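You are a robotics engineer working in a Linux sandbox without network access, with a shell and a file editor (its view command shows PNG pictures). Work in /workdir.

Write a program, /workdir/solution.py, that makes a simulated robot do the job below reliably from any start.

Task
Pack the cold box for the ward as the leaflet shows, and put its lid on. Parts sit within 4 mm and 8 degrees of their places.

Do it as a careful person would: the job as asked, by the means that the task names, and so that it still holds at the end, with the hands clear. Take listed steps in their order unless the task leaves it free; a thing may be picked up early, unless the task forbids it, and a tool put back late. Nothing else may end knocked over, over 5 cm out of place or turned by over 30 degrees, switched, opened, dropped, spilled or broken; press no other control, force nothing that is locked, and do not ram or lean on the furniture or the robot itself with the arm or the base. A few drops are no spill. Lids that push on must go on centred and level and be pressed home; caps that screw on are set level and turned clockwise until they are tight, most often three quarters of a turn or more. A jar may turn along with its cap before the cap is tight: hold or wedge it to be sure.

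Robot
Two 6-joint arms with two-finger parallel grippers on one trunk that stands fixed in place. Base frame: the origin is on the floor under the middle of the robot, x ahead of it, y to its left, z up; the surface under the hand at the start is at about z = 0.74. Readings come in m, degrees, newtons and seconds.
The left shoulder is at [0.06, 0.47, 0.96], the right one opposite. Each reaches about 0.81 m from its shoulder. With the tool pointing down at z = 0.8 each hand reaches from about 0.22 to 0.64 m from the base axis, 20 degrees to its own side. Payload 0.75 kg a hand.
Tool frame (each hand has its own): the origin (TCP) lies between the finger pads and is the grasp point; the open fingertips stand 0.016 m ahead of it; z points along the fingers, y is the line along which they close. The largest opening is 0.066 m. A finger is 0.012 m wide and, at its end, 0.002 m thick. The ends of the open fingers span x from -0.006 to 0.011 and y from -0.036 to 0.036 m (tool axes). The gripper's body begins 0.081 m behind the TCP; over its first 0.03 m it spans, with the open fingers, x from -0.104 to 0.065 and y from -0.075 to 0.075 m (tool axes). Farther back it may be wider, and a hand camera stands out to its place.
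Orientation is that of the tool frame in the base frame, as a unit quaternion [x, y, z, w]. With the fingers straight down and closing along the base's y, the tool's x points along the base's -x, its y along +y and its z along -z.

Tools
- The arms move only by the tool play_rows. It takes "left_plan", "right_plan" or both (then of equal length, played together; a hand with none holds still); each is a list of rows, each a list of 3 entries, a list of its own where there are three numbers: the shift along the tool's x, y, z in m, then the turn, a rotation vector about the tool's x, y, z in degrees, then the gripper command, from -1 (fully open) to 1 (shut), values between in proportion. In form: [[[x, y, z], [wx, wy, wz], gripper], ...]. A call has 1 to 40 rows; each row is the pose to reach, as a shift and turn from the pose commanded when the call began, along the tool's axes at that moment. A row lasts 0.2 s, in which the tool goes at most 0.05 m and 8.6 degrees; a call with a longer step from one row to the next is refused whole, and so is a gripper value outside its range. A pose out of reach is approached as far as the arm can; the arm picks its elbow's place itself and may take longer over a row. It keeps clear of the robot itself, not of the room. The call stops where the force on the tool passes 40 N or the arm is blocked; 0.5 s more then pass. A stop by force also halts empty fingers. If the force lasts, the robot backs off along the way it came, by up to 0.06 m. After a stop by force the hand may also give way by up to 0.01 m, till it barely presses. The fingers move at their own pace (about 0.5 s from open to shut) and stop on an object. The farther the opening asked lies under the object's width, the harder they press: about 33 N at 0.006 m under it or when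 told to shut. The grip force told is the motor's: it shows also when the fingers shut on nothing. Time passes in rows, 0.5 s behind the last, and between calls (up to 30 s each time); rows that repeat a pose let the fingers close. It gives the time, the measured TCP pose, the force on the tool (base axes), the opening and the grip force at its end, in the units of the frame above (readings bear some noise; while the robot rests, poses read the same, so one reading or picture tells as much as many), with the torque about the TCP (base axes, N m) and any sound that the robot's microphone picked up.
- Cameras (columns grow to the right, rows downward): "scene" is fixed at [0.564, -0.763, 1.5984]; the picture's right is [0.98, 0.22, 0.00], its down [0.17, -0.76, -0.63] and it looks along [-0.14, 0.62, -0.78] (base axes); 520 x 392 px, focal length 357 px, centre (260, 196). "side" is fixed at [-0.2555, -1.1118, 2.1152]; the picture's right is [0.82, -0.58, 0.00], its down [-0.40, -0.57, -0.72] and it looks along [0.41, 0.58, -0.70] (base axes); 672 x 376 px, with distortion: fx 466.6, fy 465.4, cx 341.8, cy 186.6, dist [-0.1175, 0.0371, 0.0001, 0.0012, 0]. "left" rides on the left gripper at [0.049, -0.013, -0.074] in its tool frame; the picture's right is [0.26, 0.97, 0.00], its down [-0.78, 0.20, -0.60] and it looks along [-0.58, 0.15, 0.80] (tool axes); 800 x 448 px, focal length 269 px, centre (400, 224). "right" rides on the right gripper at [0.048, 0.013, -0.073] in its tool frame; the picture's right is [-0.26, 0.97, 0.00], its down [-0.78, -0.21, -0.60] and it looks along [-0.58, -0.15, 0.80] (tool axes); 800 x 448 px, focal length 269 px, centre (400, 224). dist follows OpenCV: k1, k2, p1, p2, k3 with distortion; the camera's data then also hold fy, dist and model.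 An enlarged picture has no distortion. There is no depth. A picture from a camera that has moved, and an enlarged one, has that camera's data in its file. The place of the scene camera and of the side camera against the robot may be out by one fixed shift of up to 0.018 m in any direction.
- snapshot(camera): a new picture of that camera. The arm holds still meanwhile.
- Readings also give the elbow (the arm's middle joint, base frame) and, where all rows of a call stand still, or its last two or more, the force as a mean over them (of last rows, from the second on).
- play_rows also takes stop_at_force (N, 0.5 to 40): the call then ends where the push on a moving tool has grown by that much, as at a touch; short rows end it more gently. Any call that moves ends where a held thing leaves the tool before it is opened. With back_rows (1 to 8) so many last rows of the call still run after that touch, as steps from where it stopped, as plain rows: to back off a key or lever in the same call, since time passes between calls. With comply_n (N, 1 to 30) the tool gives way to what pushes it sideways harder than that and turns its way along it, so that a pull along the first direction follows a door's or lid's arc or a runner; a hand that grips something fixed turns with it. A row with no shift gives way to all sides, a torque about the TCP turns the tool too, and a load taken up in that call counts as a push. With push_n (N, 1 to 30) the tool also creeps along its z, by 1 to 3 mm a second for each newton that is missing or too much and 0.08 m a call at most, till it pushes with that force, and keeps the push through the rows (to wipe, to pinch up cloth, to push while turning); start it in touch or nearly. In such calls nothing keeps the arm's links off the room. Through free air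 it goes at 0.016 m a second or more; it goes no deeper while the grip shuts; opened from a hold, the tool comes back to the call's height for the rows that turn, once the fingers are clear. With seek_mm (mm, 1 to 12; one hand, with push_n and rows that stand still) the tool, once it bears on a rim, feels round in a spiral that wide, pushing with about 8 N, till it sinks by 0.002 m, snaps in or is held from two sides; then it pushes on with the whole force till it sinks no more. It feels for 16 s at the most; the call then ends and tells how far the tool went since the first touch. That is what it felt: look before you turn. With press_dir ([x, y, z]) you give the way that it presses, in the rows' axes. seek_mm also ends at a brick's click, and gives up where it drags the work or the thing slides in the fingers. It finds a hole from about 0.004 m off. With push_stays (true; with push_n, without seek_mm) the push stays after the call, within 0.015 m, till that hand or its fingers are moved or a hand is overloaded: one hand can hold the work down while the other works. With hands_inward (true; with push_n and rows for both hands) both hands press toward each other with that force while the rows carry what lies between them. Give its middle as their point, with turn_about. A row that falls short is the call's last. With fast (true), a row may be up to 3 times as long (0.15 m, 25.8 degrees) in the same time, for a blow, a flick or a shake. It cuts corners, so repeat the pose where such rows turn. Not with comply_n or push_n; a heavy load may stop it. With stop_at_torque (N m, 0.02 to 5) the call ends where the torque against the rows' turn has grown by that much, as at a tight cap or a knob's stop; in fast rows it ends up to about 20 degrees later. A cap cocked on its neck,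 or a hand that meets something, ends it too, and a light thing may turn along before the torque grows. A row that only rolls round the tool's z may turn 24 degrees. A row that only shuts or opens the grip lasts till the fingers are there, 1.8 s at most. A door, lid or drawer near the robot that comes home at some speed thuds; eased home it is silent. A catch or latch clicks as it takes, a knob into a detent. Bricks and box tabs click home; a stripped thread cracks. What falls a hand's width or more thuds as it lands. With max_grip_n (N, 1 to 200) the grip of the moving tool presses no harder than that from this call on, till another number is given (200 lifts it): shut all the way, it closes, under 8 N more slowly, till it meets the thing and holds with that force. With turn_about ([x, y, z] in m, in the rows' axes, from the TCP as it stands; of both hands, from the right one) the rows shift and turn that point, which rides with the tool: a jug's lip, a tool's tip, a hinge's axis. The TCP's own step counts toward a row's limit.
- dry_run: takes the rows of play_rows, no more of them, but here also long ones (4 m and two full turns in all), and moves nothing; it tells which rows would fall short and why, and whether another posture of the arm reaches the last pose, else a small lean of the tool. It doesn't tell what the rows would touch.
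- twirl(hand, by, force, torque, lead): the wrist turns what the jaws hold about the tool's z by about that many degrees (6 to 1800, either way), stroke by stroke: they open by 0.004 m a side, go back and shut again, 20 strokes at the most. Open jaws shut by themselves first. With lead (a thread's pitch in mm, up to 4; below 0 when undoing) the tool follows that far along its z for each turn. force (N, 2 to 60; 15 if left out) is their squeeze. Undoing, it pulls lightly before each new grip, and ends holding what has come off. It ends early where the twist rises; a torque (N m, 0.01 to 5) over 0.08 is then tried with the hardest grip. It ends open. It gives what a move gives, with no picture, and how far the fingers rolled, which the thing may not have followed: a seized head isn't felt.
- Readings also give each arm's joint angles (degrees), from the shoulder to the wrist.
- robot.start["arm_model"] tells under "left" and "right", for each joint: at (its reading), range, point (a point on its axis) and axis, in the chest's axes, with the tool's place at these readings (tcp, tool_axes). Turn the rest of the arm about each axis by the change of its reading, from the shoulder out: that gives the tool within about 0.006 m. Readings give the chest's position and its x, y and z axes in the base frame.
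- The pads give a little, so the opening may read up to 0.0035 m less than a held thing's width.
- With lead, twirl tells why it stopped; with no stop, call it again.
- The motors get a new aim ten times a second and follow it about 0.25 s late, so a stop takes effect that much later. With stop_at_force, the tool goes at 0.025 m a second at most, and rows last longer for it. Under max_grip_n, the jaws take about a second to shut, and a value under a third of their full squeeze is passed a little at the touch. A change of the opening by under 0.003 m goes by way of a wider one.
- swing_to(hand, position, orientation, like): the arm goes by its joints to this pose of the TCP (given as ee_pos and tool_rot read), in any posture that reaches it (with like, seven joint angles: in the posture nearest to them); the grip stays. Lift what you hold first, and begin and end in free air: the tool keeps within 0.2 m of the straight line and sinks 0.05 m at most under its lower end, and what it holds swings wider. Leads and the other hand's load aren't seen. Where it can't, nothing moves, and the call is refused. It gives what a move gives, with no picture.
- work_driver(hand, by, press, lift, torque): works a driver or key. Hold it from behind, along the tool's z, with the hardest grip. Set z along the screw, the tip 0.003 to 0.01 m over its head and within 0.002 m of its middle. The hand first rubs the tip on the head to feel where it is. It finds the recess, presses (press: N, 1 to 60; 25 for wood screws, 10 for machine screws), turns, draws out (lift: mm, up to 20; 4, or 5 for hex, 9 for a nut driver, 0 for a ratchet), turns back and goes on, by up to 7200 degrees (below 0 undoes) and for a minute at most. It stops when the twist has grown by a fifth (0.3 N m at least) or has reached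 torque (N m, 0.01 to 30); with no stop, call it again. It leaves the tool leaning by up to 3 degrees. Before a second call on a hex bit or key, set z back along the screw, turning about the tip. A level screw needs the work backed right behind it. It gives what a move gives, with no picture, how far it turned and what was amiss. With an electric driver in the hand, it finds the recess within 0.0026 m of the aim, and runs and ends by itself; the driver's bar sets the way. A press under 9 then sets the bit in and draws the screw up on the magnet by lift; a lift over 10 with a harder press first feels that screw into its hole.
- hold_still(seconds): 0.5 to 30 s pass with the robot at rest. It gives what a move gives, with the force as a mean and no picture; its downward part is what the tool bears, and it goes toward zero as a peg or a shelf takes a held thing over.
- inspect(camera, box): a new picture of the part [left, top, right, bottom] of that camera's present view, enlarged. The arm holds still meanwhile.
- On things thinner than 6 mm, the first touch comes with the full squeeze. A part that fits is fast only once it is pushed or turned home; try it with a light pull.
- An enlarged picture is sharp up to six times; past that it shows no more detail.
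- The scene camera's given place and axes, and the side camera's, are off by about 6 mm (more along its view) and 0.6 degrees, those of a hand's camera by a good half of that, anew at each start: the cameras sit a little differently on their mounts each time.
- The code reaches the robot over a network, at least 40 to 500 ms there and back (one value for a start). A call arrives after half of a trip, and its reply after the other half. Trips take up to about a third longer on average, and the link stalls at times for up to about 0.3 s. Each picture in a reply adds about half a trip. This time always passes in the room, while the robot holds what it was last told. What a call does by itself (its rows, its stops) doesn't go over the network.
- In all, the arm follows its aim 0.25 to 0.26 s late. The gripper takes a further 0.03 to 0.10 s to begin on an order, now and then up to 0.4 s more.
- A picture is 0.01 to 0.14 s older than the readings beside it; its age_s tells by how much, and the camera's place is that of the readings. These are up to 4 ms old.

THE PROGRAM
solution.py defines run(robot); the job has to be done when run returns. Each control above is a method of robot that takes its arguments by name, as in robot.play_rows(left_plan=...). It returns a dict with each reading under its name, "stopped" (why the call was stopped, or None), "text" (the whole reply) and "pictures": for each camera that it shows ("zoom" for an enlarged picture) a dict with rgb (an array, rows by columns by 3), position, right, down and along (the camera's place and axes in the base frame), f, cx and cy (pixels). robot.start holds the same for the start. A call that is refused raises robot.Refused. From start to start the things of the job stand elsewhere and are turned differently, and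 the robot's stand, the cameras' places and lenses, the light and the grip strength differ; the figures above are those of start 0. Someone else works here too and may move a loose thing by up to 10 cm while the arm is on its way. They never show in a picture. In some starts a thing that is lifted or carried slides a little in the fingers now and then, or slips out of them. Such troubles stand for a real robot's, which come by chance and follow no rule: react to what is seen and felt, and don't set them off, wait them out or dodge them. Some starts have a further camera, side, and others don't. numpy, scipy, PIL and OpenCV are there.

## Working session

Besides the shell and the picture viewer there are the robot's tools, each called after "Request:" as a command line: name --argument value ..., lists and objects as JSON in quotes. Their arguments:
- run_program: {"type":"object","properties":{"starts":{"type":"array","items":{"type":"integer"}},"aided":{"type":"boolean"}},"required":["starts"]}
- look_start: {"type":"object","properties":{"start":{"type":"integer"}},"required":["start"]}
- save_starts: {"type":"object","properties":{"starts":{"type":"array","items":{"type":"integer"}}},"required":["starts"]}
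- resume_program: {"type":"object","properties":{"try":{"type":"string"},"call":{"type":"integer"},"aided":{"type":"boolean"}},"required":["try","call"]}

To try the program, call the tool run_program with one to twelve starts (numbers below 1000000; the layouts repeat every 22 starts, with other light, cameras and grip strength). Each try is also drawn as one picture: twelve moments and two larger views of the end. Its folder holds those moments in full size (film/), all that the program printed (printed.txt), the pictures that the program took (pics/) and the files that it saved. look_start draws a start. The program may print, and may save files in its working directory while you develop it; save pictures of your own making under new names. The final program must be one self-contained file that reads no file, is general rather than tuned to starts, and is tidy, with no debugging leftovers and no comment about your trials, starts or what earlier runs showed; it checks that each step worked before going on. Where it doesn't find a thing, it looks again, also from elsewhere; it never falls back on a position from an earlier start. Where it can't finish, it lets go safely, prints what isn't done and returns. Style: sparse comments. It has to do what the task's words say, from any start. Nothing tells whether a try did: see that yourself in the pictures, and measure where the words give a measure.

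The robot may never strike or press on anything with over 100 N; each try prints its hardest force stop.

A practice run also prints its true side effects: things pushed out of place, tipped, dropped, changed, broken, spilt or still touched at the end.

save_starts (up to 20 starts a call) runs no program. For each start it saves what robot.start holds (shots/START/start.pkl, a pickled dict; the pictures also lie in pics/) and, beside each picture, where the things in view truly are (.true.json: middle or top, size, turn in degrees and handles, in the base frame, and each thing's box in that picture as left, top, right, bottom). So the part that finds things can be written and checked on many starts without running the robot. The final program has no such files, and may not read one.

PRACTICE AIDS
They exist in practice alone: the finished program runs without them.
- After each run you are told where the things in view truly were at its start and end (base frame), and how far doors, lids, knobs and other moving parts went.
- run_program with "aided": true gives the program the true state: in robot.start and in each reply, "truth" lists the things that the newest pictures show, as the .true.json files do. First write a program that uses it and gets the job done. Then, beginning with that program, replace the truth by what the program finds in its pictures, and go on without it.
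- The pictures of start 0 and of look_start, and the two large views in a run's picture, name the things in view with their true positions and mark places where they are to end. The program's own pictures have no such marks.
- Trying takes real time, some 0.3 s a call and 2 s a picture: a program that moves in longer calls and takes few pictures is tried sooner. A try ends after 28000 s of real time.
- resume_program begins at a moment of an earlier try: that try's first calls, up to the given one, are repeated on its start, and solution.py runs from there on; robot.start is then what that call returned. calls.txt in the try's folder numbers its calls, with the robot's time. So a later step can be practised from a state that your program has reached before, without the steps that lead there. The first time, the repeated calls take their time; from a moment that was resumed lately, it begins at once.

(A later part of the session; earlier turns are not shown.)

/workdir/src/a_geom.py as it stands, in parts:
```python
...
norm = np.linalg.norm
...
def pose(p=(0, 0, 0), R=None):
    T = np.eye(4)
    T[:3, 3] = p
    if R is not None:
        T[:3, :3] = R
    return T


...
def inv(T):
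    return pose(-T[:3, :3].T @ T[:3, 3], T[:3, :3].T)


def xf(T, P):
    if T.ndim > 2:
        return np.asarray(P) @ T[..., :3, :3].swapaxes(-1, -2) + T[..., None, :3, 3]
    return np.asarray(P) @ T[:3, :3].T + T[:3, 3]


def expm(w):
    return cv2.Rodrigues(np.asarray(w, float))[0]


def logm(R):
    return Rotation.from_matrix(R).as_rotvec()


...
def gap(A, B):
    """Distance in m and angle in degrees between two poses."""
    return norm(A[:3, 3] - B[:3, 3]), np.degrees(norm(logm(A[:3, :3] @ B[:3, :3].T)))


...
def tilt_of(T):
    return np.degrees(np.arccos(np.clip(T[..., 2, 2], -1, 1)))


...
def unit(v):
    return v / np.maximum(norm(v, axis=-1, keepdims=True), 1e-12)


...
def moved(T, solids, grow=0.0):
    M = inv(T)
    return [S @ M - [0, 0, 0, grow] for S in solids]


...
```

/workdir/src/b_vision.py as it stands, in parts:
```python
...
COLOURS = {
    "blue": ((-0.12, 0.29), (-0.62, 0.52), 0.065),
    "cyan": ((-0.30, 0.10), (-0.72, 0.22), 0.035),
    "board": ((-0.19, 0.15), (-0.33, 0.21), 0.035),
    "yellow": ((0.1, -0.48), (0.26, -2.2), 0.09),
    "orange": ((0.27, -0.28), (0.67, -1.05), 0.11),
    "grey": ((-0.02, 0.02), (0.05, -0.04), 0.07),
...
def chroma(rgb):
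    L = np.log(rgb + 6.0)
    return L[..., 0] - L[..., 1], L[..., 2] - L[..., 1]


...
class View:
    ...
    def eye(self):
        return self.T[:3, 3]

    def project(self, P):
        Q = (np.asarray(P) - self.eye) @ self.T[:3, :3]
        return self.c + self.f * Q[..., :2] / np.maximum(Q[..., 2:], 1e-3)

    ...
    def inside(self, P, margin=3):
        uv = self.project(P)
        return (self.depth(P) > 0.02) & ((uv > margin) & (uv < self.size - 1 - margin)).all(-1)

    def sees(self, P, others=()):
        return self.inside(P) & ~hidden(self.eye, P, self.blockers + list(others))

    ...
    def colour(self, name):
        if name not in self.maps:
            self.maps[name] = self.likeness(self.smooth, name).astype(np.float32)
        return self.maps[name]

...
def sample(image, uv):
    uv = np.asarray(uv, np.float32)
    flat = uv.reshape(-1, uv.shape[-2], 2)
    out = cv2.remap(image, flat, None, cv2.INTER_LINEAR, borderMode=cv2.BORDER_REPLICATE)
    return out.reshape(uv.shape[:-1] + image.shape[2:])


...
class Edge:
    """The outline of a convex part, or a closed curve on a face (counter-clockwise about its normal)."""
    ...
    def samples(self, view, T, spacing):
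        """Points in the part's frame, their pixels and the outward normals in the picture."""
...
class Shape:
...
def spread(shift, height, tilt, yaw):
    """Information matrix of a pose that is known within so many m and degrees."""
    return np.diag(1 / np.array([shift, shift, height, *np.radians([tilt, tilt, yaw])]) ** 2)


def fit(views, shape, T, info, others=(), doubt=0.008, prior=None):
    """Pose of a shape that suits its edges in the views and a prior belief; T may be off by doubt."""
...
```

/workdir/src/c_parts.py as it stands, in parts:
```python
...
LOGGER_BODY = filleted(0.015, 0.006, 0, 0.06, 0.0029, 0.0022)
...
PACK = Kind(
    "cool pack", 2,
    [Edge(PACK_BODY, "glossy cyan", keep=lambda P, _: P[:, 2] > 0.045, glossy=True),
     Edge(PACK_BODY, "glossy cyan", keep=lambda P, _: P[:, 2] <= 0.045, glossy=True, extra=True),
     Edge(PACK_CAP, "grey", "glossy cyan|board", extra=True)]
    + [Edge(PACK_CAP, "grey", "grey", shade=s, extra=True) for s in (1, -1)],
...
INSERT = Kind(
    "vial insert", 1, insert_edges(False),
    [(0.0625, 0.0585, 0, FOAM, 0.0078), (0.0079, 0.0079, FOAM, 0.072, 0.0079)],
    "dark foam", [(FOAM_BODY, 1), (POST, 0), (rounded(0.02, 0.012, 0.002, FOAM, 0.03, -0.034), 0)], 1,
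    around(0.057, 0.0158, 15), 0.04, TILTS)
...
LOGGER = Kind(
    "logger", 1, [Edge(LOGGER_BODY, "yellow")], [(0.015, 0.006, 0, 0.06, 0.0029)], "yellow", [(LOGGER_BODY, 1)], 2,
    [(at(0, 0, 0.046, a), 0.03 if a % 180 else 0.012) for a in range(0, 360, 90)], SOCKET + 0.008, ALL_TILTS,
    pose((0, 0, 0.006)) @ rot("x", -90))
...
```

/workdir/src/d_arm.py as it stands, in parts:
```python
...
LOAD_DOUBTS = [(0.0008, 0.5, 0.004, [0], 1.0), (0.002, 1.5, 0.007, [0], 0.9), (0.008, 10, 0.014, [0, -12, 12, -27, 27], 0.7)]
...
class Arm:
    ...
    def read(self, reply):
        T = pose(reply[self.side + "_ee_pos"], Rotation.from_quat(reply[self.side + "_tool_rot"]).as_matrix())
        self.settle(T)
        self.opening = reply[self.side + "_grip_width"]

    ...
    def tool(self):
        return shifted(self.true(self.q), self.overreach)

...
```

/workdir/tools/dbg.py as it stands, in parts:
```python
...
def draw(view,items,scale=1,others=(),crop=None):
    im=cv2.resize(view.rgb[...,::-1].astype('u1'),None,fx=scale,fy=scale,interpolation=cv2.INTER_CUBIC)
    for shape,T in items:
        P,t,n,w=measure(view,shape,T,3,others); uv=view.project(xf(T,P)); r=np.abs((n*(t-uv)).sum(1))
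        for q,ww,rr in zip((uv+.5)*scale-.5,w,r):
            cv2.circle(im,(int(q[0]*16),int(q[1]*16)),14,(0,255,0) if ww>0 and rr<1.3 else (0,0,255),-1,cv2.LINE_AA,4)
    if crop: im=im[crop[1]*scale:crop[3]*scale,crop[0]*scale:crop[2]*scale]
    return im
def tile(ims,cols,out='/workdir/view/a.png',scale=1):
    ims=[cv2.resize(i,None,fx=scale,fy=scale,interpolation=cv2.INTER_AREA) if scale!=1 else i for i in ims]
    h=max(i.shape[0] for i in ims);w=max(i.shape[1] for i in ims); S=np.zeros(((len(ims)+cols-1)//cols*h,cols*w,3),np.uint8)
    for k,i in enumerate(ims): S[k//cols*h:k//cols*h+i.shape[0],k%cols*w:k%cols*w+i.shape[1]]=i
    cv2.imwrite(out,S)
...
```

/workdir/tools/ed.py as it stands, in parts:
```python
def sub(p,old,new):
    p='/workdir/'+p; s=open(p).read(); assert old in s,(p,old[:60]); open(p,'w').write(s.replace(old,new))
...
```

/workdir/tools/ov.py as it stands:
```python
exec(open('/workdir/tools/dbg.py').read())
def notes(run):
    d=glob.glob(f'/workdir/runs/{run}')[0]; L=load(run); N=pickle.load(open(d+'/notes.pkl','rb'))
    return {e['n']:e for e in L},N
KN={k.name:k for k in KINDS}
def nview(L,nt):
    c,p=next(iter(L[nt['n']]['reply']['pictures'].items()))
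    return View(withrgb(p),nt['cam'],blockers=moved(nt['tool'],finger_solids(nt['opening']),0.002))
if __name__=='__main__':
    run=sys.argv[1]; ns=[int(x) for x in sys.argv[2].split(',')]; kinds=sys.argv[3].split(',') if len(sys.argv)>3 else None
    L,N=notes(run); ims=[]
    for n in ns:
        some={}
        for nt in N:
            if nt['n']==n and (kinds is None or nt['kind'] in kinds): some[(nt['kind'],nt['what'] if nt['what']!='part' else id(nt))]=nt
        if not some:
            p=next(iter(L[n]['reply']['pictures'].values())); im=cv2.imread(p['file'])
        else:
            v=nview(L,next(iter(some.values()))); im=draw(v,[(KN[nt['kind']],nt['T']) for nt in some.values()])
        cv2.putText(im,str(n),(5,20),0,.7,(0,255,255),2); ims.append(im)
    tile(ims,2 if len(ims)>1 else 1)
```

View /workdir/view/a.png

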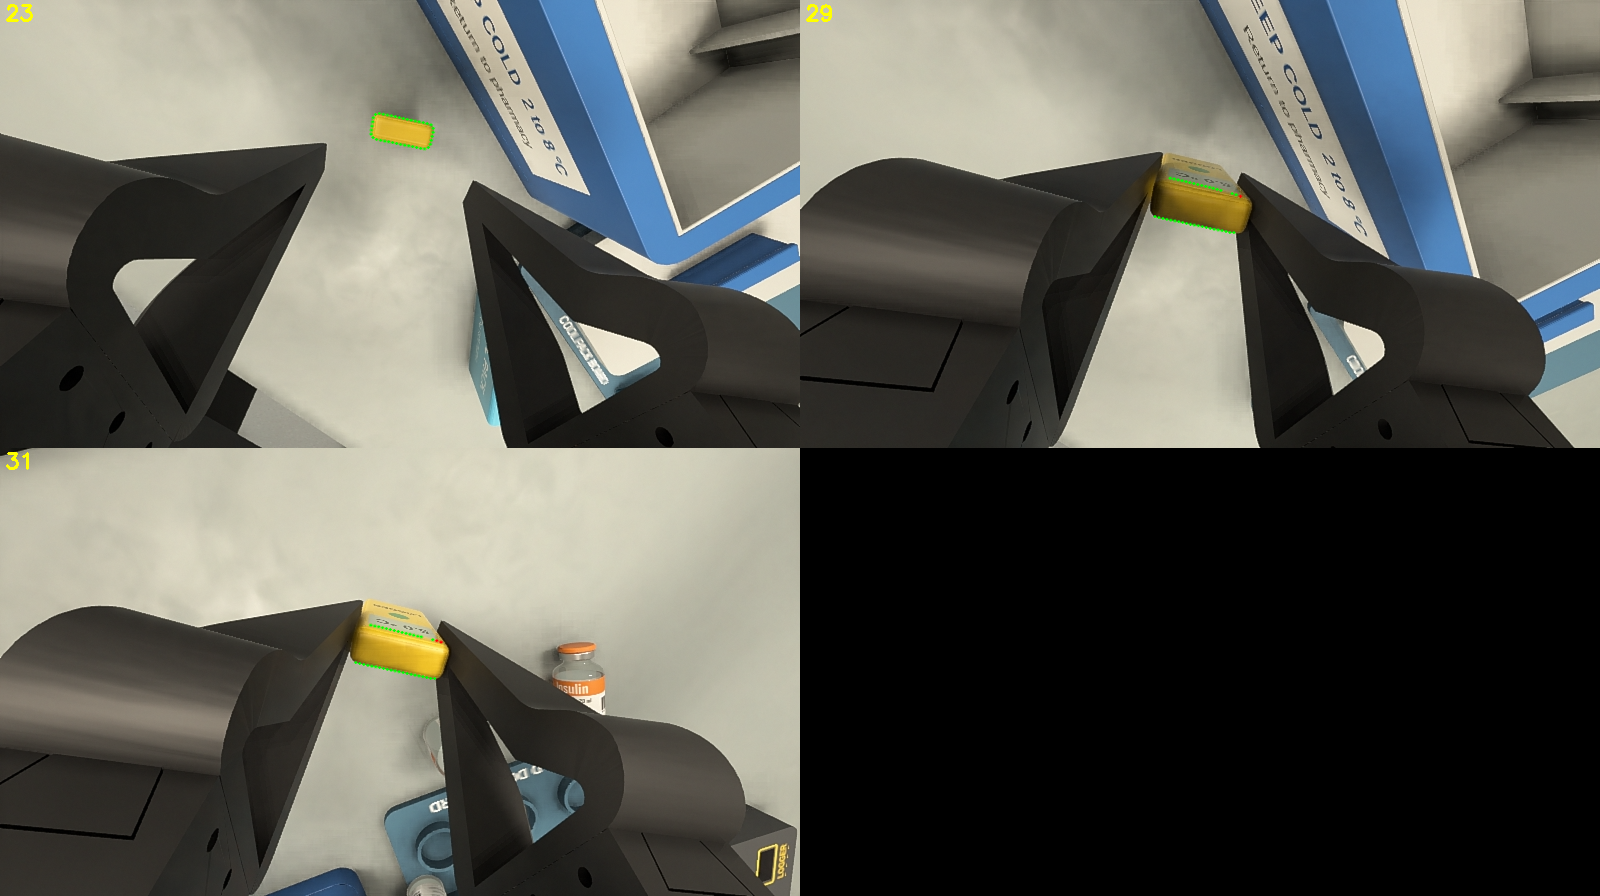

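```bash
cd /workdir && cat > tools/t55.py <<'E'
exec(open('/workdir/tools/ov.py').read().split("if __name__")[0])
L,N=notes('019_start25')
nt=[x for x in N if x['n']==29 and x['what']=='load'][0]
v=nview(L,nt); tool=nt['tool']; kind=LOGGER
# undo the found swing
D=pose((0,.0143,0),expm(np.radians([12.2,-.1,.1])))
T=nt['T']@inv(D)
pinch=xf(T,(0,0,.046)); axes=np.array([np.cross(tool[:3,1],T[:3,2]),tool[:3,1],T[:3,2]])
lever=np.kron(np.eye(2),axes); lever[:3,3:]=np.cross(pinch-xf(T,kind.centre),axes)
ims=[draw(v,[(kind,T)],4,crop=(320,120,480,260))]
for slide,swing,doubt,starts,trust in LOAD_DOUBTS:
    doubts=[slide,.0006,slide,*np.radians([.8,swing,.8])]; info=lever.T@np.diag(1/np.square(doubts))@lever
    for a in starts:
        sw=pose(pinch,expm(np.radians(a)*axes[1]))@pose(-pinch)@T
        F=fit([v],kind,sw,info,(),doubt); d=inv(T)@F.T
        print(slide,a,F.count,'%.2f'%F.share,(d[:3,3]*1e3).round(1),np.degrees(logm(d[:3,:3])).round(1))
        if a==0: ims.append(draw(v,[(kind,F.T)],4,crop=(320,120,480,260)))
ims.append(cv2.resize(np.dstack([(v.colour('yellow')*255).astype('u1')]*3)[120:260,320:480],None,fx=4,fy=4))
tile(ims,3)
E
python3 tools/t55.py
```

```text
0.0008 0 25 0.66 [0.  1.6 0.5] [ 0.  -0.1  0.3]
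0.002 0 26 0.67 [-0.   1.7  0.5] [ 0.1 -0.1  0.2]
0.008 0 38 0.97 [ 0.  14.3  0.1] [12.2 -0.1  0.1]
0.008 -12 38 0.97 [ 0.  14.2  0.3] [12.2 -0.1  0.1]
0.008 12 22 0.48 [ 0.  -9.7  1.6] [-11.7  -0.1   0.2]
0.008 -27 38 0.90 [ 0.  22.4  4.4] [21.5 -0.1 -0.1]
0.008 27 21 0.35 [  0.1 -22.7   5.5] [-26.5  -0.1   0.2]
```

View /workdir/view/a.png

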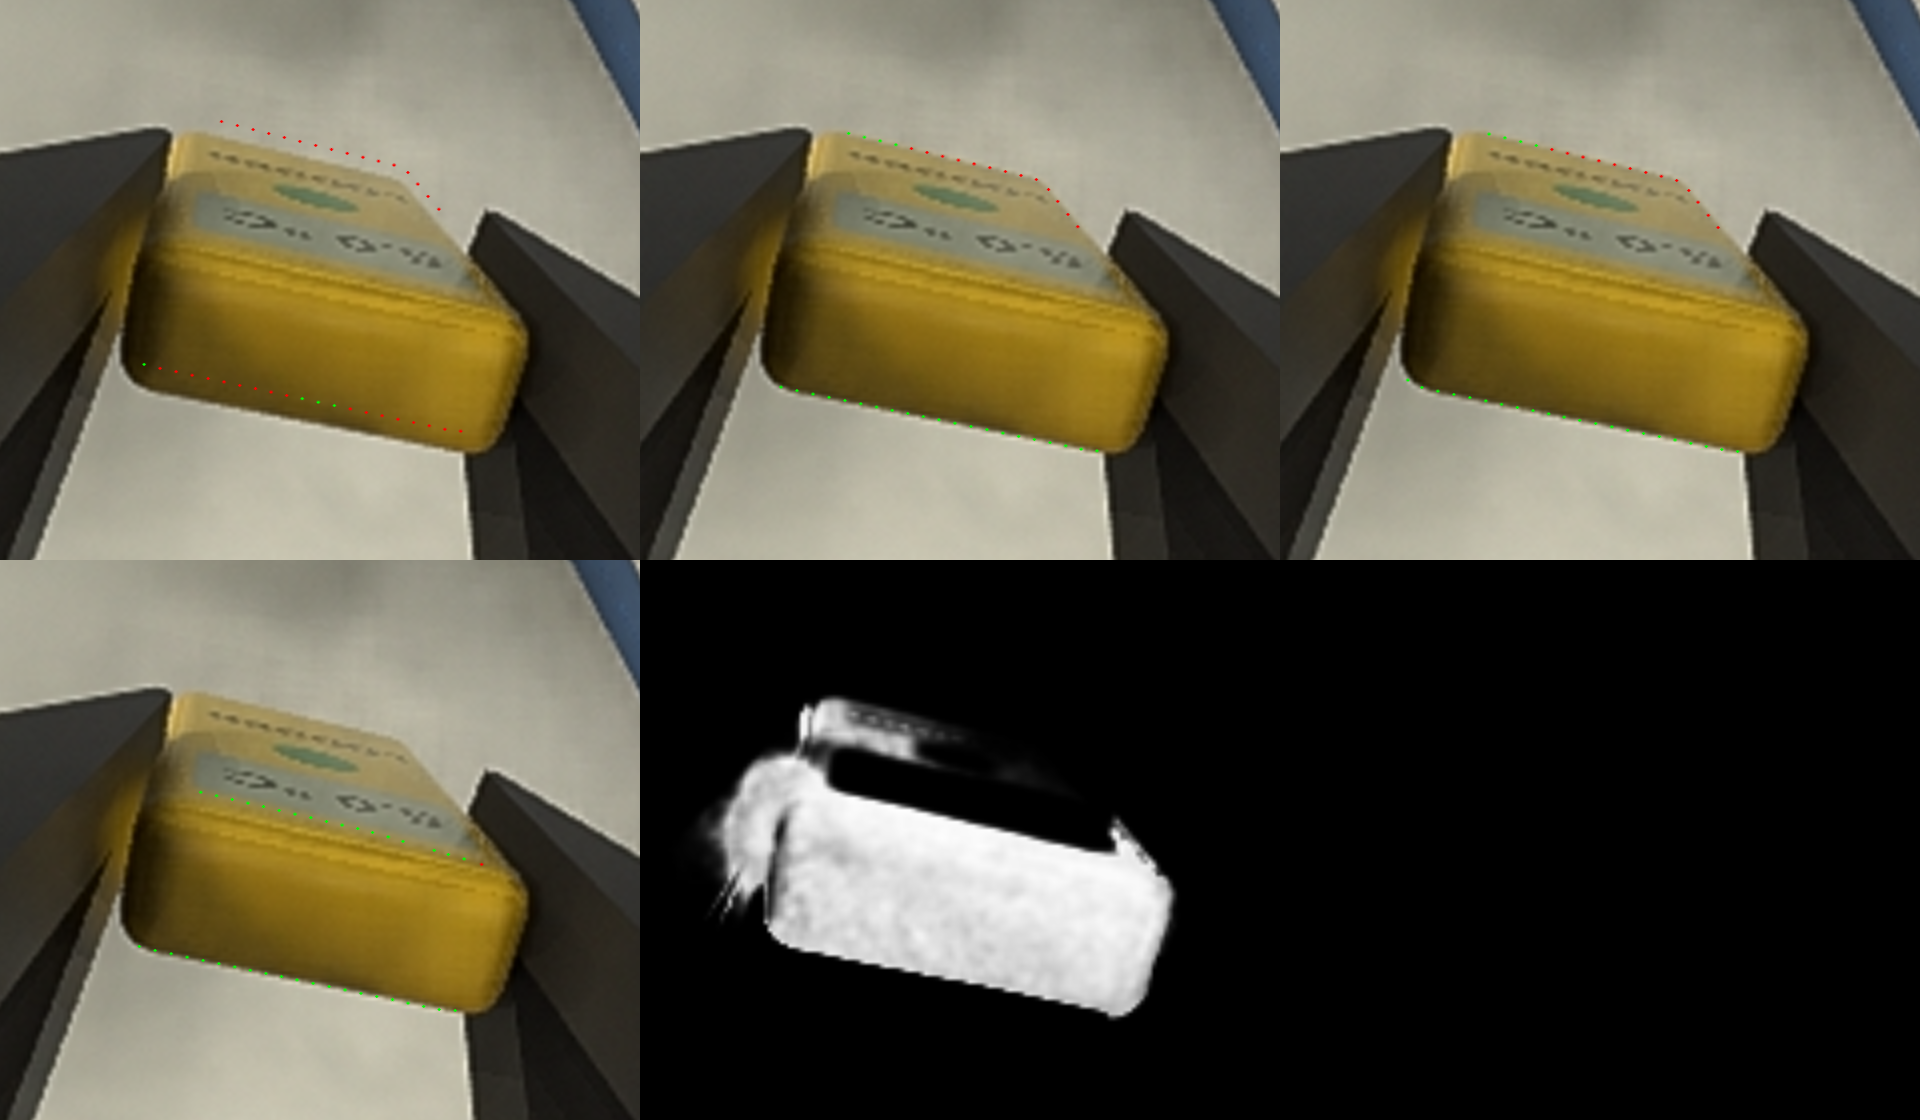

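```bash
cd /workdir && cat > tools/t56.py <<'E'
exec(open('/workdir/tools/ov.py').read().split("if __name__")[0])
rows=[]
for d in sorted(glob.glob('runs/01[689]_start*')):
    run=d.split('/')[1]
    try: L,N=notes(run)
    except Exception as e: continue
    some=[x for x in N if x['kind']=='logger' and x['what']=='load']
    out=[]
    for nt in some[:1]+some[2:3]+some[-1:]:
        v=nview(L,nt); e=LOGGER.edges[0]; P,uv,n=e.samples(v,nt['T'],3); ok=v.sees(xf(nt['T'],P))&(P[:,2]<.02)
        if ok.sum()<3: continue
        ui,vi=chroma(sample(v.smooth,(uv-2.5*n)[ok])); uo,vo=chroma(sample(v.smooth,(uv+3*n)[ok]))
        out.append('n%d %.2f in(%.2f %.2f) out(%.2f %.2f)'%(nt['n'],nt['share'],np.percentile(ui-v.white[0],20),np.percentile(vi-v.white[1],80),np.median(uo-v.white[0]),np.median(vo-v.white[1])))
    print(run,' | '.join(out))
E
python3 tools/t56.py
```

```text
016_start1 n199 0.93 in(0.16 -0.74) out(0.00 -0.02) | n204 0.97 in(0.20 -0.88) out(0.04 -0.04) | n208 0.94 in(0.03 -0.02) out(0.03 -0.02)
016_start10 n190 1.00 in(0.17 -0.84) out(0.00 -0.00) | n204 1.00 in(0.17 -0.81) out(0.01 -0.00) | n217 0.97 in(0.18 -0.77) out(0.13 -0.36)
016_start11 n251 1.00 in(0.15 -0.60) out(0.01 -0.01) | n256 0.93 in(0.16 -0.47) out(0.06 -0.04) | n260 1.00 in(0.18 -0.54) out(0.17 -0.54)
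016_start12 n253 0.43 in(0.06 -0.17) out(0.01 -0.01) | n258 0.79 in(0.10 -0.24) out(0.15 -0.37) | n276 0.94 in(0.07 -0.15) out(0.12 -0.20)
016_start16 n291 1.00 in(0.18 -0.86) out(0.00 -0.00) | n296 0.99 in(0.21 -1.06) out(0.03 0.00) | n302 0.96 in(0.19 -0.97) out(0.13 -0.56)
016_start2 n45 0.86 in(0.10 -0.33) out(0.00 -0.02) | n225 1.00 in(0.16 -0.71) out(0.00 -0.01) | n235 0.91 in(0.17 -0.52) out(0.18 -0.81)
016_start3 n28 0.93 in(-0.11 -0.22) out(0.07 -0.26) | n233 1.00 in(0.14 -0.53) out(0.00 -0.01) | n245 0.89 in(0.14 -0.36) out(0.17 -0.74)
016_start4 n213 1.00 in(0.17 -0.67) out(0.01 -0.01) | n223 0.96 in(0.21 -0.75) out(0.14 -0.17)
016_start6 n295 0.99 in(0.16 -0.87) out(-0.21 0.13) | n299 0.93 in(0.19 -0.95) out(0.04 -0.04) | n303 0.88 in(-0.51 0.48) out(-0.49 0.47)
016_start7 
016_start8 n215 1.00 in(0.18 -0.82) out(0.01 -0.01) | n220 0.96 in(0.21 -1.02) out(0.06 -0.03) | n222 1.00 in(0.20 -0.81) out(0.17 -0.60)
016_start9 n211 1.00 in(0.18 -0.88) out(0.01 -0.02) | n215 1.00 in(0.19 -0.77) out(0.04 -0.02) | n223 0.94 in(0.16 -0.50) out(0.20 -0.80)
018_start0 n196 0.97 in(0.18 -0.92) out(0.01 -0.02) | n200 0.87 in(0.17 -0.80) out(0.03 -0.01) | n202 1.00 in(-0.49 0.46) out(-0.48 0.45)
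018_start13 n44 1.00 in(0.17 -0.75) out(0.01 -0.01) | n235 1.00 in(0.18 -0.71) out(0.01 -0.01) | n247 0.96 in(0.19 -0.80) out(0.07 -0.09)
018_start14 n230 0.99 in(0.18 -0.99) out(0.01 -0.03) | n235 0.81 in(0.12 -0.62) out(0.01 -0.05) | n241 0.83 in(0.01 -0.00) out(0.01 -0.04)
018_start15 n250 1.00 in(0.16 -0.80) out(0.01 -0.00) | n255 0.92 in(0.21 -1.07) out(0.04 0.01) | n257 0.93 in(0.16 -0.70) out(0.02 0.01)
018_start17 n201 1.00 in(0.09 -0.73) out(-0.25 0.16) | n215 1.00 in(0.17 -0.71) out(0.00 -0.00) | n223 1.00 in(0.08 -0.23) out(0.22 -0.92)
018_start18 n29 1.00 in(0.16 -0.75) out(0.00 -0.01) | n211 1.00 in(0.16 -0.66) out(0.00 -0.01) | n217 1.00 in(0.18 -0.70) out(0.13 -0.43)
018_start19 n249 1.00 in(0.13 -0.62) out(0.01 -0.01) | n253 0.76 in(0.18 -0.68) out(0.05 -0.00) | n255 1.00 in(0.20 -0.64) out(0.16 -0.69)
018_start20 n242 0.73 in(0.09 -0.24) out(-0.00 -0.00) | n256 1.00 in(0.15 -0.58) out(-0.00 -0.01) | n268 0.84 in(0.13 -0.43) out(0.06 -0.03)
018_start21 n245 1.00 in(0.18 -1.01) out(0.01 -0.03) | n259 1.00 in(0.15 -0.66) out(0.01 -0.00) | n265 0.93 in(0.17 -0.60) out(0.15 -0.32)
018_start38 
018_start5 n280 0.98 in(0.15 -0.59) out(0.00 -0.01) | n290 0.88 in(0.18 -0.88) out(0.05 -0.02)
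018_start7 n267 1.00 in(0.11 -0.71) out(0.01 -0.01) | n271 0.98 in(0.19 -0.80) out(0.04 -0.06) | n277 0.92 in(0.12 -0.30) out(0.23 -0.71)
019_start22 n208 0.98 in(0.17 -0.95) out(0.02 -0.02) | n213 0.86 in(0.20 -0.79) out(0.05 -0.03) | n219 0.93 in(-0.40 0.43) out(-0.38 0.42)
019_start23 n221 1.00 in(0.17 -0.89) out(0.01 -0.01) | n225 0.91 in(0.20 -0.74) out(0.07 -0.05) | n231 0.88 in(0.20 -0.70) out(0.07 -0.04)
019_start24 n43 0.83 in(0.11 -0.30) out(0.00 -0.02) | n228 0.98 in(0.17 -0.78) out(0.00 -0.01) | n236 1.00 in(0.20 -0.84) out(0.11 -0.17)
019_start25 n29 0.97 in(0.15 -0.77) out(-0.03 -0.07) | n256 1.00 in(0.03 -0.59) out(0.02 -0.01) | n291 0.96 in(0.19 -0.77) out(0.14 -0.35)
019_start26 n238 1.00 in(0.15 -0.67) out(0.01 -0.01) | n248 0.96 in(0.19 -0.69) out(0.04 -0.03)
019_start28 n247 1.00 in(0.17 -1.02) out(-0.21 0.14) | n252 0.92 in(0.15 -0.88) out(0.00 -0.04) | n254 0.92 in(0.02 -0.07) out(0.03 -0.04)
019_start30 n215 1.00 in(0.17 -0.82) out(0.01 -0.01) | n220 0.94 in(0.21 -1.00) out(0.06 -0.05) | n224 1.00 in(0.19 -0.80) out(0.09 -0.17)
019_start33 n249 0.98 in(0.17 -0.80) out(0.01 -0.01) | n254 0.98 in(0.19 -1.03) out(0.05 0.00) | n272 1.00 in(0.06 -0.07) out(0.03 0.01)
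019_start38 
019_start39 n212 1.00 in(0.09 -0.68) out(-0.24 0.16) | n226 1.00 in(0.17 -0.78) out(0.00 -0.01) | n232 0.96 in(0.18 -0.68) out(0.08 -0.09)
019_start60 
019_start82 n262 1.00 in(0.19 -0.97) out(0.00 -0.01) | n266 0.94 in(0.20 -1.10) out(0.03 -0.09) | n270 0.97 in(0.10 -0.31) out(0.02 0.01)
```

```bash
cd /workdir && cat > tools/t57.py <<'E'
exec(open('/workdir/tools/ov.py').read().split("if __name__")[0])
COLOURS["pale yellow"]=((0.075,-0.23),(0.12,-0.45),0.05)
B=Shape([Edge(LOGGER_BODY,"yellow|pale yellow")],LOGGER.solids,LOGGER.centre)
tot=np.zeros((2,2)); k=0
for d in sorted(glob.glob('runs/01[689]_start*')):
    run=d.split('/')[1]
    L,N=notes(run)
    for nt in [x for x in N if x['kind']=='logger' and x['count']>10 and x['share']>.4]:
        if nt['what']=='part' and norm(nt['T'][:3,3]-nt['cam'][:3,3])>.2: continue
        v=nview(L,nt); ins=[x for x in N if x['kind']=='vial insert' and x['n']==nt['n']]
        others=moved(ins[0]['T'],INSERT.solids) if ins else []
        F=[fit([v],s,nt['T'],spread(.001,.001,1,1),others,.004) for s in(LOGGER,B)]
        tot+=[[f.count,f.share] for f in F]; k+=1
        if abs(F[0].share-F[1].share)>.08 or gap(F[0].T,F[1].T)[0]>.0008: print(run,nt['n'],nt['what'],[(f.count,round(f.share,2)) for f in F],'%.1f'%(gap(F[0].T,F[1].T)[0]*1e3))
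print(tot/k,k)
E
python3 tools/t57.py
```

```text
016_start12 253 load [(17, 0.46), (32, 0.86)] 0.2
016_start12 266 load [(25, 0.76), (31, 0.94)] 0.1
016_start3 28 load [(30, 0.73), (26, 0.63)] 0.3
016_start3 30 load [(32, 0.78), (37, 0.9)] 1.1
016_start8 217 load [(47, 0.98), (41, 0.84)] 0.1
018_start14 241 load [(40, 0.85), (34, 0.72)] 0.0
018_start20 242 load [(48, 0.72), (60, 0.9)] 0.1
018_start20 244 load [(55, 0.8), (67, 0.97)] 0.0
018_start20 264 load [(40, 0.85), (47, 1.0)] 0.0
018_start20 268 load [(21, 0.84), (23, 0.92)] 0.0
018_start20 274 part [(25, 0.81), (28, 0.9)] 0.1
018_start21 183 part [(78, 0.87), (87, 0.97)] 0.1
018_start38 200 part [(79, 0.87), (90, 0.99)] 0.0
018_start5 38 part [(31, 0.66), (43, 0.91)] 0.0
018_start5 44 load [(12, 0.75), (4, 0.25)] 0.0
018_start5 46 load [(23, 0.79), (28, 0.97)] 0.1
019_start24 43 load [(25, 0.83), (30, 1.0)] 0.0
019_start25 258 load [(77, 0.87), (88, 0.99)] 0.1
[[46.1199  0.9315]
 [46.2902  0.9338]] 317
```

```bash
cd /workdir && python3 - <<'E'
exec(open('tools/ed.py').read())
sub('src/b_vision.py','''    "orange":''','''    "pale yellow": ((0.075, -0.23), (0.12, -0.45), 0.05),
    "orange":''')
sub('src/c_parts.py','[Edge(LOGGER_BODY, "yellow")]','[Edge(LOGGER_BODY, "yellow|pale yellow")]')
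E
cat > tools/t58.py <<'E'
exec(open('/workdir/tools/ov.py').read().split("if __name__")[0])
ims=[]
for run in sys.argv[1:]:
    L,N=notes(run); k=0; tr=None
    for nt in N:
        t=[x for m in range(nt['n']+1) for x in (L[m]['reply'].get('truth') or []) if x['name']=='cool pack' and x['tilt']>60]
        if nt['kind']=='cool pack' and nt['what']=='part' and nt['share']>.5 and nt['count']>20 and tilt_of(nt['T'])>60 and k<8 and t:
            v=nview(L,nt); T=nt['T']; k+=1
            c=np.array(t[-1]['centre']); right=(xf(inv(T),c)[2]-.0283)*1e3
            f=np.sign(unit(v.eye-T[:3,3])@T[:3,0])
            out=[]
            for z0 in(.0325,.0566-.0415):
                P=xf(T,np.array([(.0098*f,s*y,z0+z) for s in(1,-1) for y in np.linspace(.028,.038,11) for z in np.linspace(0,.009,7)]))
                ok=v.sees(P); r=sample(v.rgb,v.project(P[ok]))[:,0] if ok.sum()>30 else np.array([1.])
                out.append('%d: %.2f'%(ok.sum(),(np.percentile(r,90)-np.percentile(r,20))/r.mean()))
            print(run,nt['n'],'dist %.2f'%norm(v.eye-T[:3,3]),'face %d'%f,'truth z %.0f'%right,out)
            Y,Z=np.meshgrid(np.arange(-.07,.07,.0005),np.arange(.085,-.03,-.0005))
            W=xf(T,np.stack([0*Y+.0098*f,Y*f,Z],-1))
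            im=sample(v.rgb,v.project(W))[...,::-1].astype('u1').copy(); im[~v.inside(W)]=0
            for z0 in(.0325,.0566-.0415):
                for s in(1,-1): cv2.rectangle(im,(int((s*.028+.07)/.0005),int((.085-z0)/.0005)),(int((s*.038+.07)/.0005),int((.085-z0-.009)/.0005)),(0,0,255))
            cv2.putText(im,'%s %d'%(run[-2:],nt['n']),(5,20),0,.6,(0,0,255),2); ims.append(im)
tile(ims,7)
E
python3 tools/t58.py 019_start38 019_start60 019_start82 018_start38 016_start16
```

```text
019_start38 62 dist 0.18 face -1 truth z 1 ['154: 0.45', '154: 0.89']
019_start38 70 dist 0.18 face -1 truth z 1 ['154: 0.67', '151: 0.88']
019_start38 78 dist 0.19 face -1 truth z 0 ['154: 0.46', '154: 0.87']
019_start38 86 dist 0.18 face -1 truth z 1 ['154: 0.70', '154: 0.93']
019_start38 94 dist 0.19 face -1 truth z 0 ['154: 0.19', '154: 0.74']
019_start38 102 dist 0.19 face -1 truth z 0 ['154: 0.17', '154: 0.89']
019_start38 110 dist 0.19 face -1 truth z 0 ['154: 0.56', '154: 0.89']
019_start38 118 dist 0.18 face -1 truth z 1 ['154: 0.27', '117: 0.71']
019_start60 62 dist 0.17 face -1 truth z -2 ['154: 0.69', '146: 0.80']
019_start60 76 dist 0.17 face -1 truth z -2 ['154: 0.50', '130: 0.60']
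019_start60 83 dist 0.18 face -1 truth z -2 ['154: 0.58', '107: 0.47']
019_start60 90 dist 0.19 face -1 truth z -3 ['154: 0.34', '154: 0.52']
019_start60 97 dist 0.18 face -1 truth z -3 ['154: 0.41', '149: 0.59']
019_start60 104 dist 0.18 face -1 truth z -2 ['154: 0.56', '120: 0.45']
019_start60 111 dist 0.18 face -1 truth z -3 ['154: 0.43', '154: 0.63']
019_start60 118 dist 0.19 face -1 truth z -3 ['154: 0.29', '112: 0.40']
019_start82 71 dist 0.18 face -1 truth z -2 ['55: 1.00', '77: 0.06']
019_start82 87 dist 0.18 face -1 truth z 14 ['154: 0.69', '150: 0.16']
018_start38 64 dist 0.19 face -1 truth z -2 ['59: 0.99', '77: 0.09']
018_start38 80 dist 0.19 face -1 truth z 11 ['154: 0.63', '154: 0.13']
016_start16 73 dist 0.15 face -1 truth z -1 ['154: 0.82', '103: 0.17']
016_start16 88 dist 0.18 face -1 truth z 13 ['154: 0.62', '126: 0.16']
```

View /workdir/view/a.png

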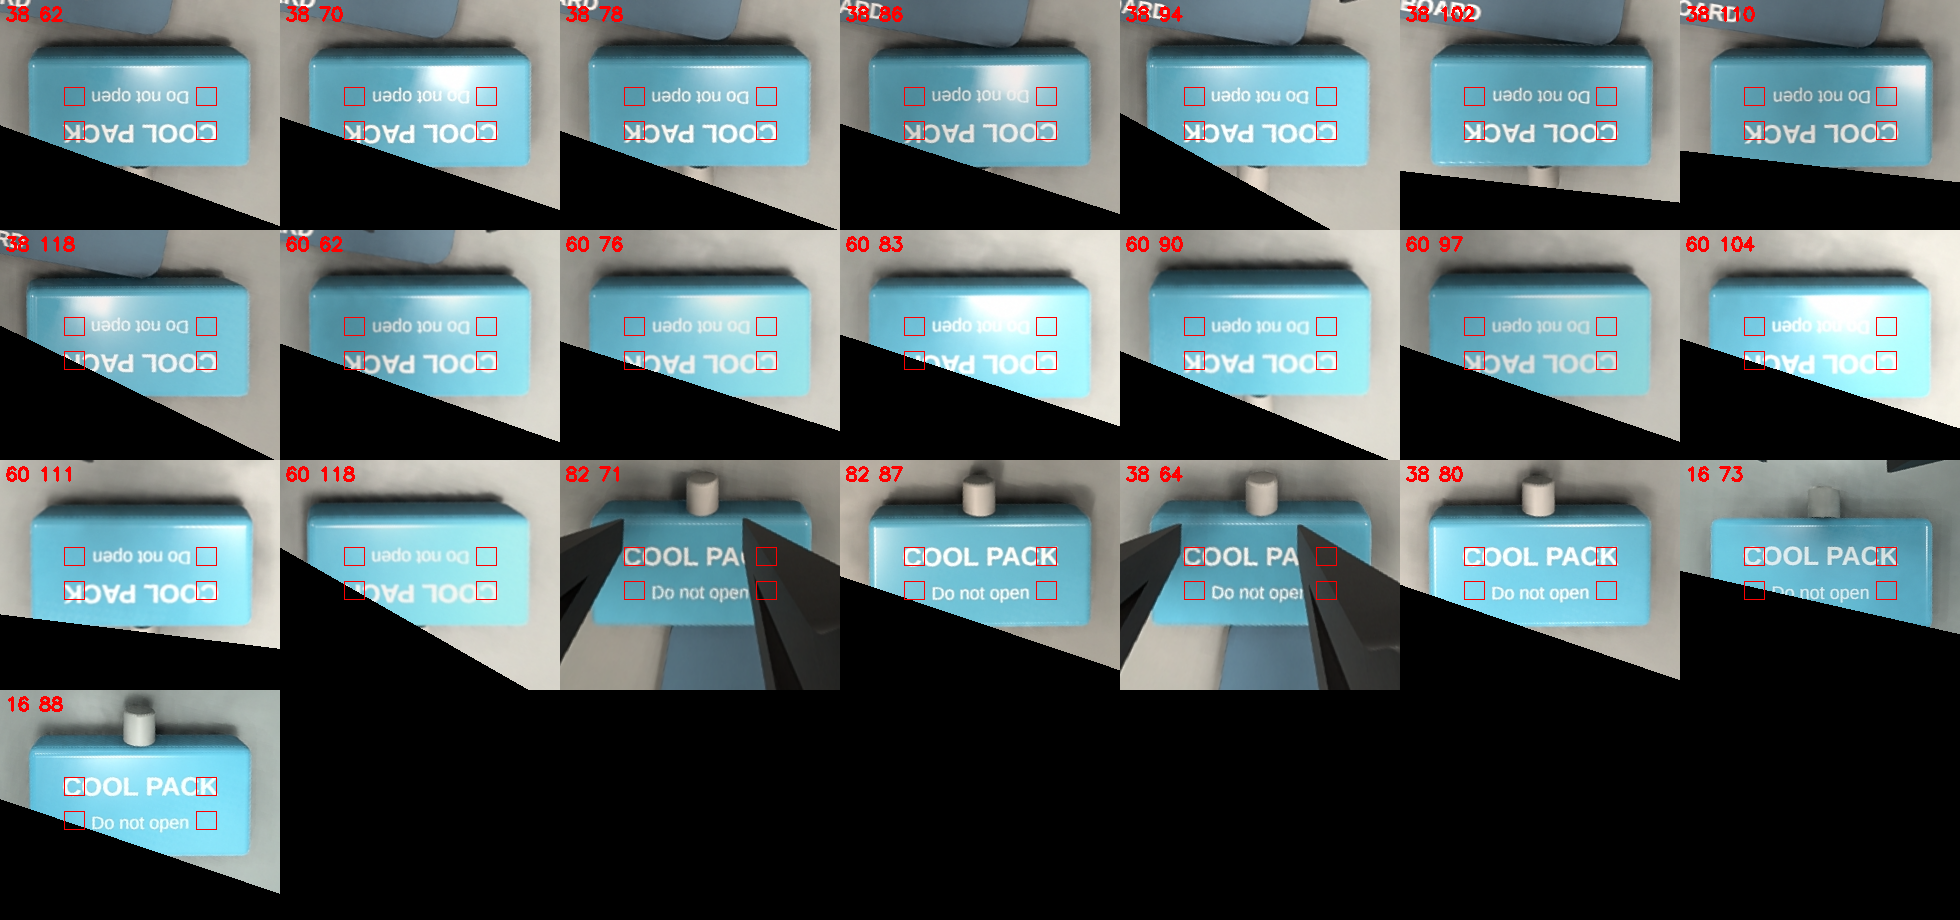

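```bash
cd /workdir && cat > tools/t59.py <<'E'
exec(open('/workdir/tools/ov.py').read().split("if __name__")[0])
PRINT=np.array([[[(0,s*y,z0+z) for y in np.linspace(.028,.0385,8)] for s in(1,-1) for z in np.linspace(0,.008,4)] for z0 in(.033,.0156)])
for d in sorted(glob.glob('runs/01[689]_start*')):
    run=d.split('/')[1]
    L,N=notes(run); k=0; out=[]
    for nt in N:
        if nt['kind']=='cool pack' and nt['what']=='part' and nt['share']>.5 and nt['count']>20 and k<12 and nt['n']<130 and nt['T'][2,3]<.762 and not (nt['T'][2,3]>.75 and tilt_of(nt['T'])<30):
            v=nview(L,nt); T=nt['T']
            f=unit(v.eye-xf(T,PACK.centre))@T[:3,0]
            if abs(f)<.4: continue
            P=xf(T,PRINT+(.0098*np.sign(f),0,0)); ok=v.sees(P.reshape(-1,3)).reshape(2,8,8).all((0,2))
            if ok.sum()<3: continue
            k+=1
            r=sample(v.rgb[...,0],v.project(P[:,ok])); b=np.abs(np.diff(r,2)).mean((1,2))
            out.append('%s%d:%.0f/%.0f(%.2f)'%('L' if tilt_of(T)>60 else 's',np.sign(f),*b,norm(v.eye-T[:3,3])))
    print(run,*out)
E
python3 tools/t59.py
```

```text
016_start1 s1:44/1(0.32) s1:48/1(0.31) s-1:37/2(0.21)
016_start10 s-1:55/1(0.26) s-1:48/2(0.25) s-1:65/2(0.20)
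016_start11 s1:74/2(0.21)
016_start12
016_start16 L-1:109/1(0.15) L-1:87/2(0.18) s1:65/2(0.20)
016_start2 s-1:80/2(0.23) s-1:104/2(0.21) s-1:64/1(0.20)
016_start3 s1:43/2(0.28) s1:48/2(0.26) s1:45/1(0.25) s1:35/2(0.23) s1:52/1(0.26) s1:34/1(0.21)
016_start4 s1:82/1(0.20)
016_start6 s1:11/1(0.32) s1:51/1(0.20) s-1:86/1(0.18)
016_start7
016_start8
016_start9 s-1:65/1(0.20)
018_start0 s1:46/1(0.22)
018_start13 s-1:36/2(0.24) s1:64/3(0.21)
018_start14 s1:55/1(0.21)
018_start15 s1:56/1(0.21)
018_start17 s-1:46/1(0.25) s-1:36/1(0.24) s-1:46/1(0.21)
018_start18 s-1:51/1(0.21)
018_start19 s1:58/1(0.21)
018_start20 s-1:48/2(0.25) s-1:53/2(0.23) s1:48/1(0.22) s1:45/1(0.21)
018_start21 s-1:60/2(0.20)
018_start38 L-1:87/1(0.19) s1:40/2(0.28) s1:63/1(0.21)
018_start5 s-1:69/2(0.24) s-1:52/1(0.21)
018_start7 s-1:73/1(0.20)
019_start22 s1:67/1(0.21)
019_start23 s1:44/1(0.21)
019_start24 s-1:71/1(0.24) s-1:90/1(0.22) s-1:54/1(0.22)
019_start25 s1:36/1(0.29) s1:31/1(0.27) s1:31/1(0.25) s1:28/1(0.26) s1:32/1(0.26) s1:28/1(0.26) s1:34/1(0.24) s1:33/1(0.27) s-1:62/1(0.21)
019_start26 s1:82/1(0.20)
019_start28
019_start30 s1:51/1(0.21)
019_start33 s1:51/2(0.21)
019_start38 L-1:1/89(0.18) L-1:1/75(0.18) L-1:1/92(0.19) L-1:1/87(0.18) L-1:2/76(0.19) L-1:1/96(0.19) L-1:2/79(0.19) L-1:2/49(0.18) L-1:1/88(0.19)
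019_start39 s-1:63/1(0.25) s-1:49/1(0.23) s-1:59/1(0.21)
019_start60 L-1:1/61(0.17) L-1:1/52(0.17) L-1:1/30(0.18) L-1:1/58(0.19) L-1:1/49(0.18) L-1:1/44(0.18) L-1:1/65(0.18) L-1:2/27(0.19) L-1:1/34(0.18)
019_start82 L-1:93/2(0.18) s1:57/1(0.21)
```

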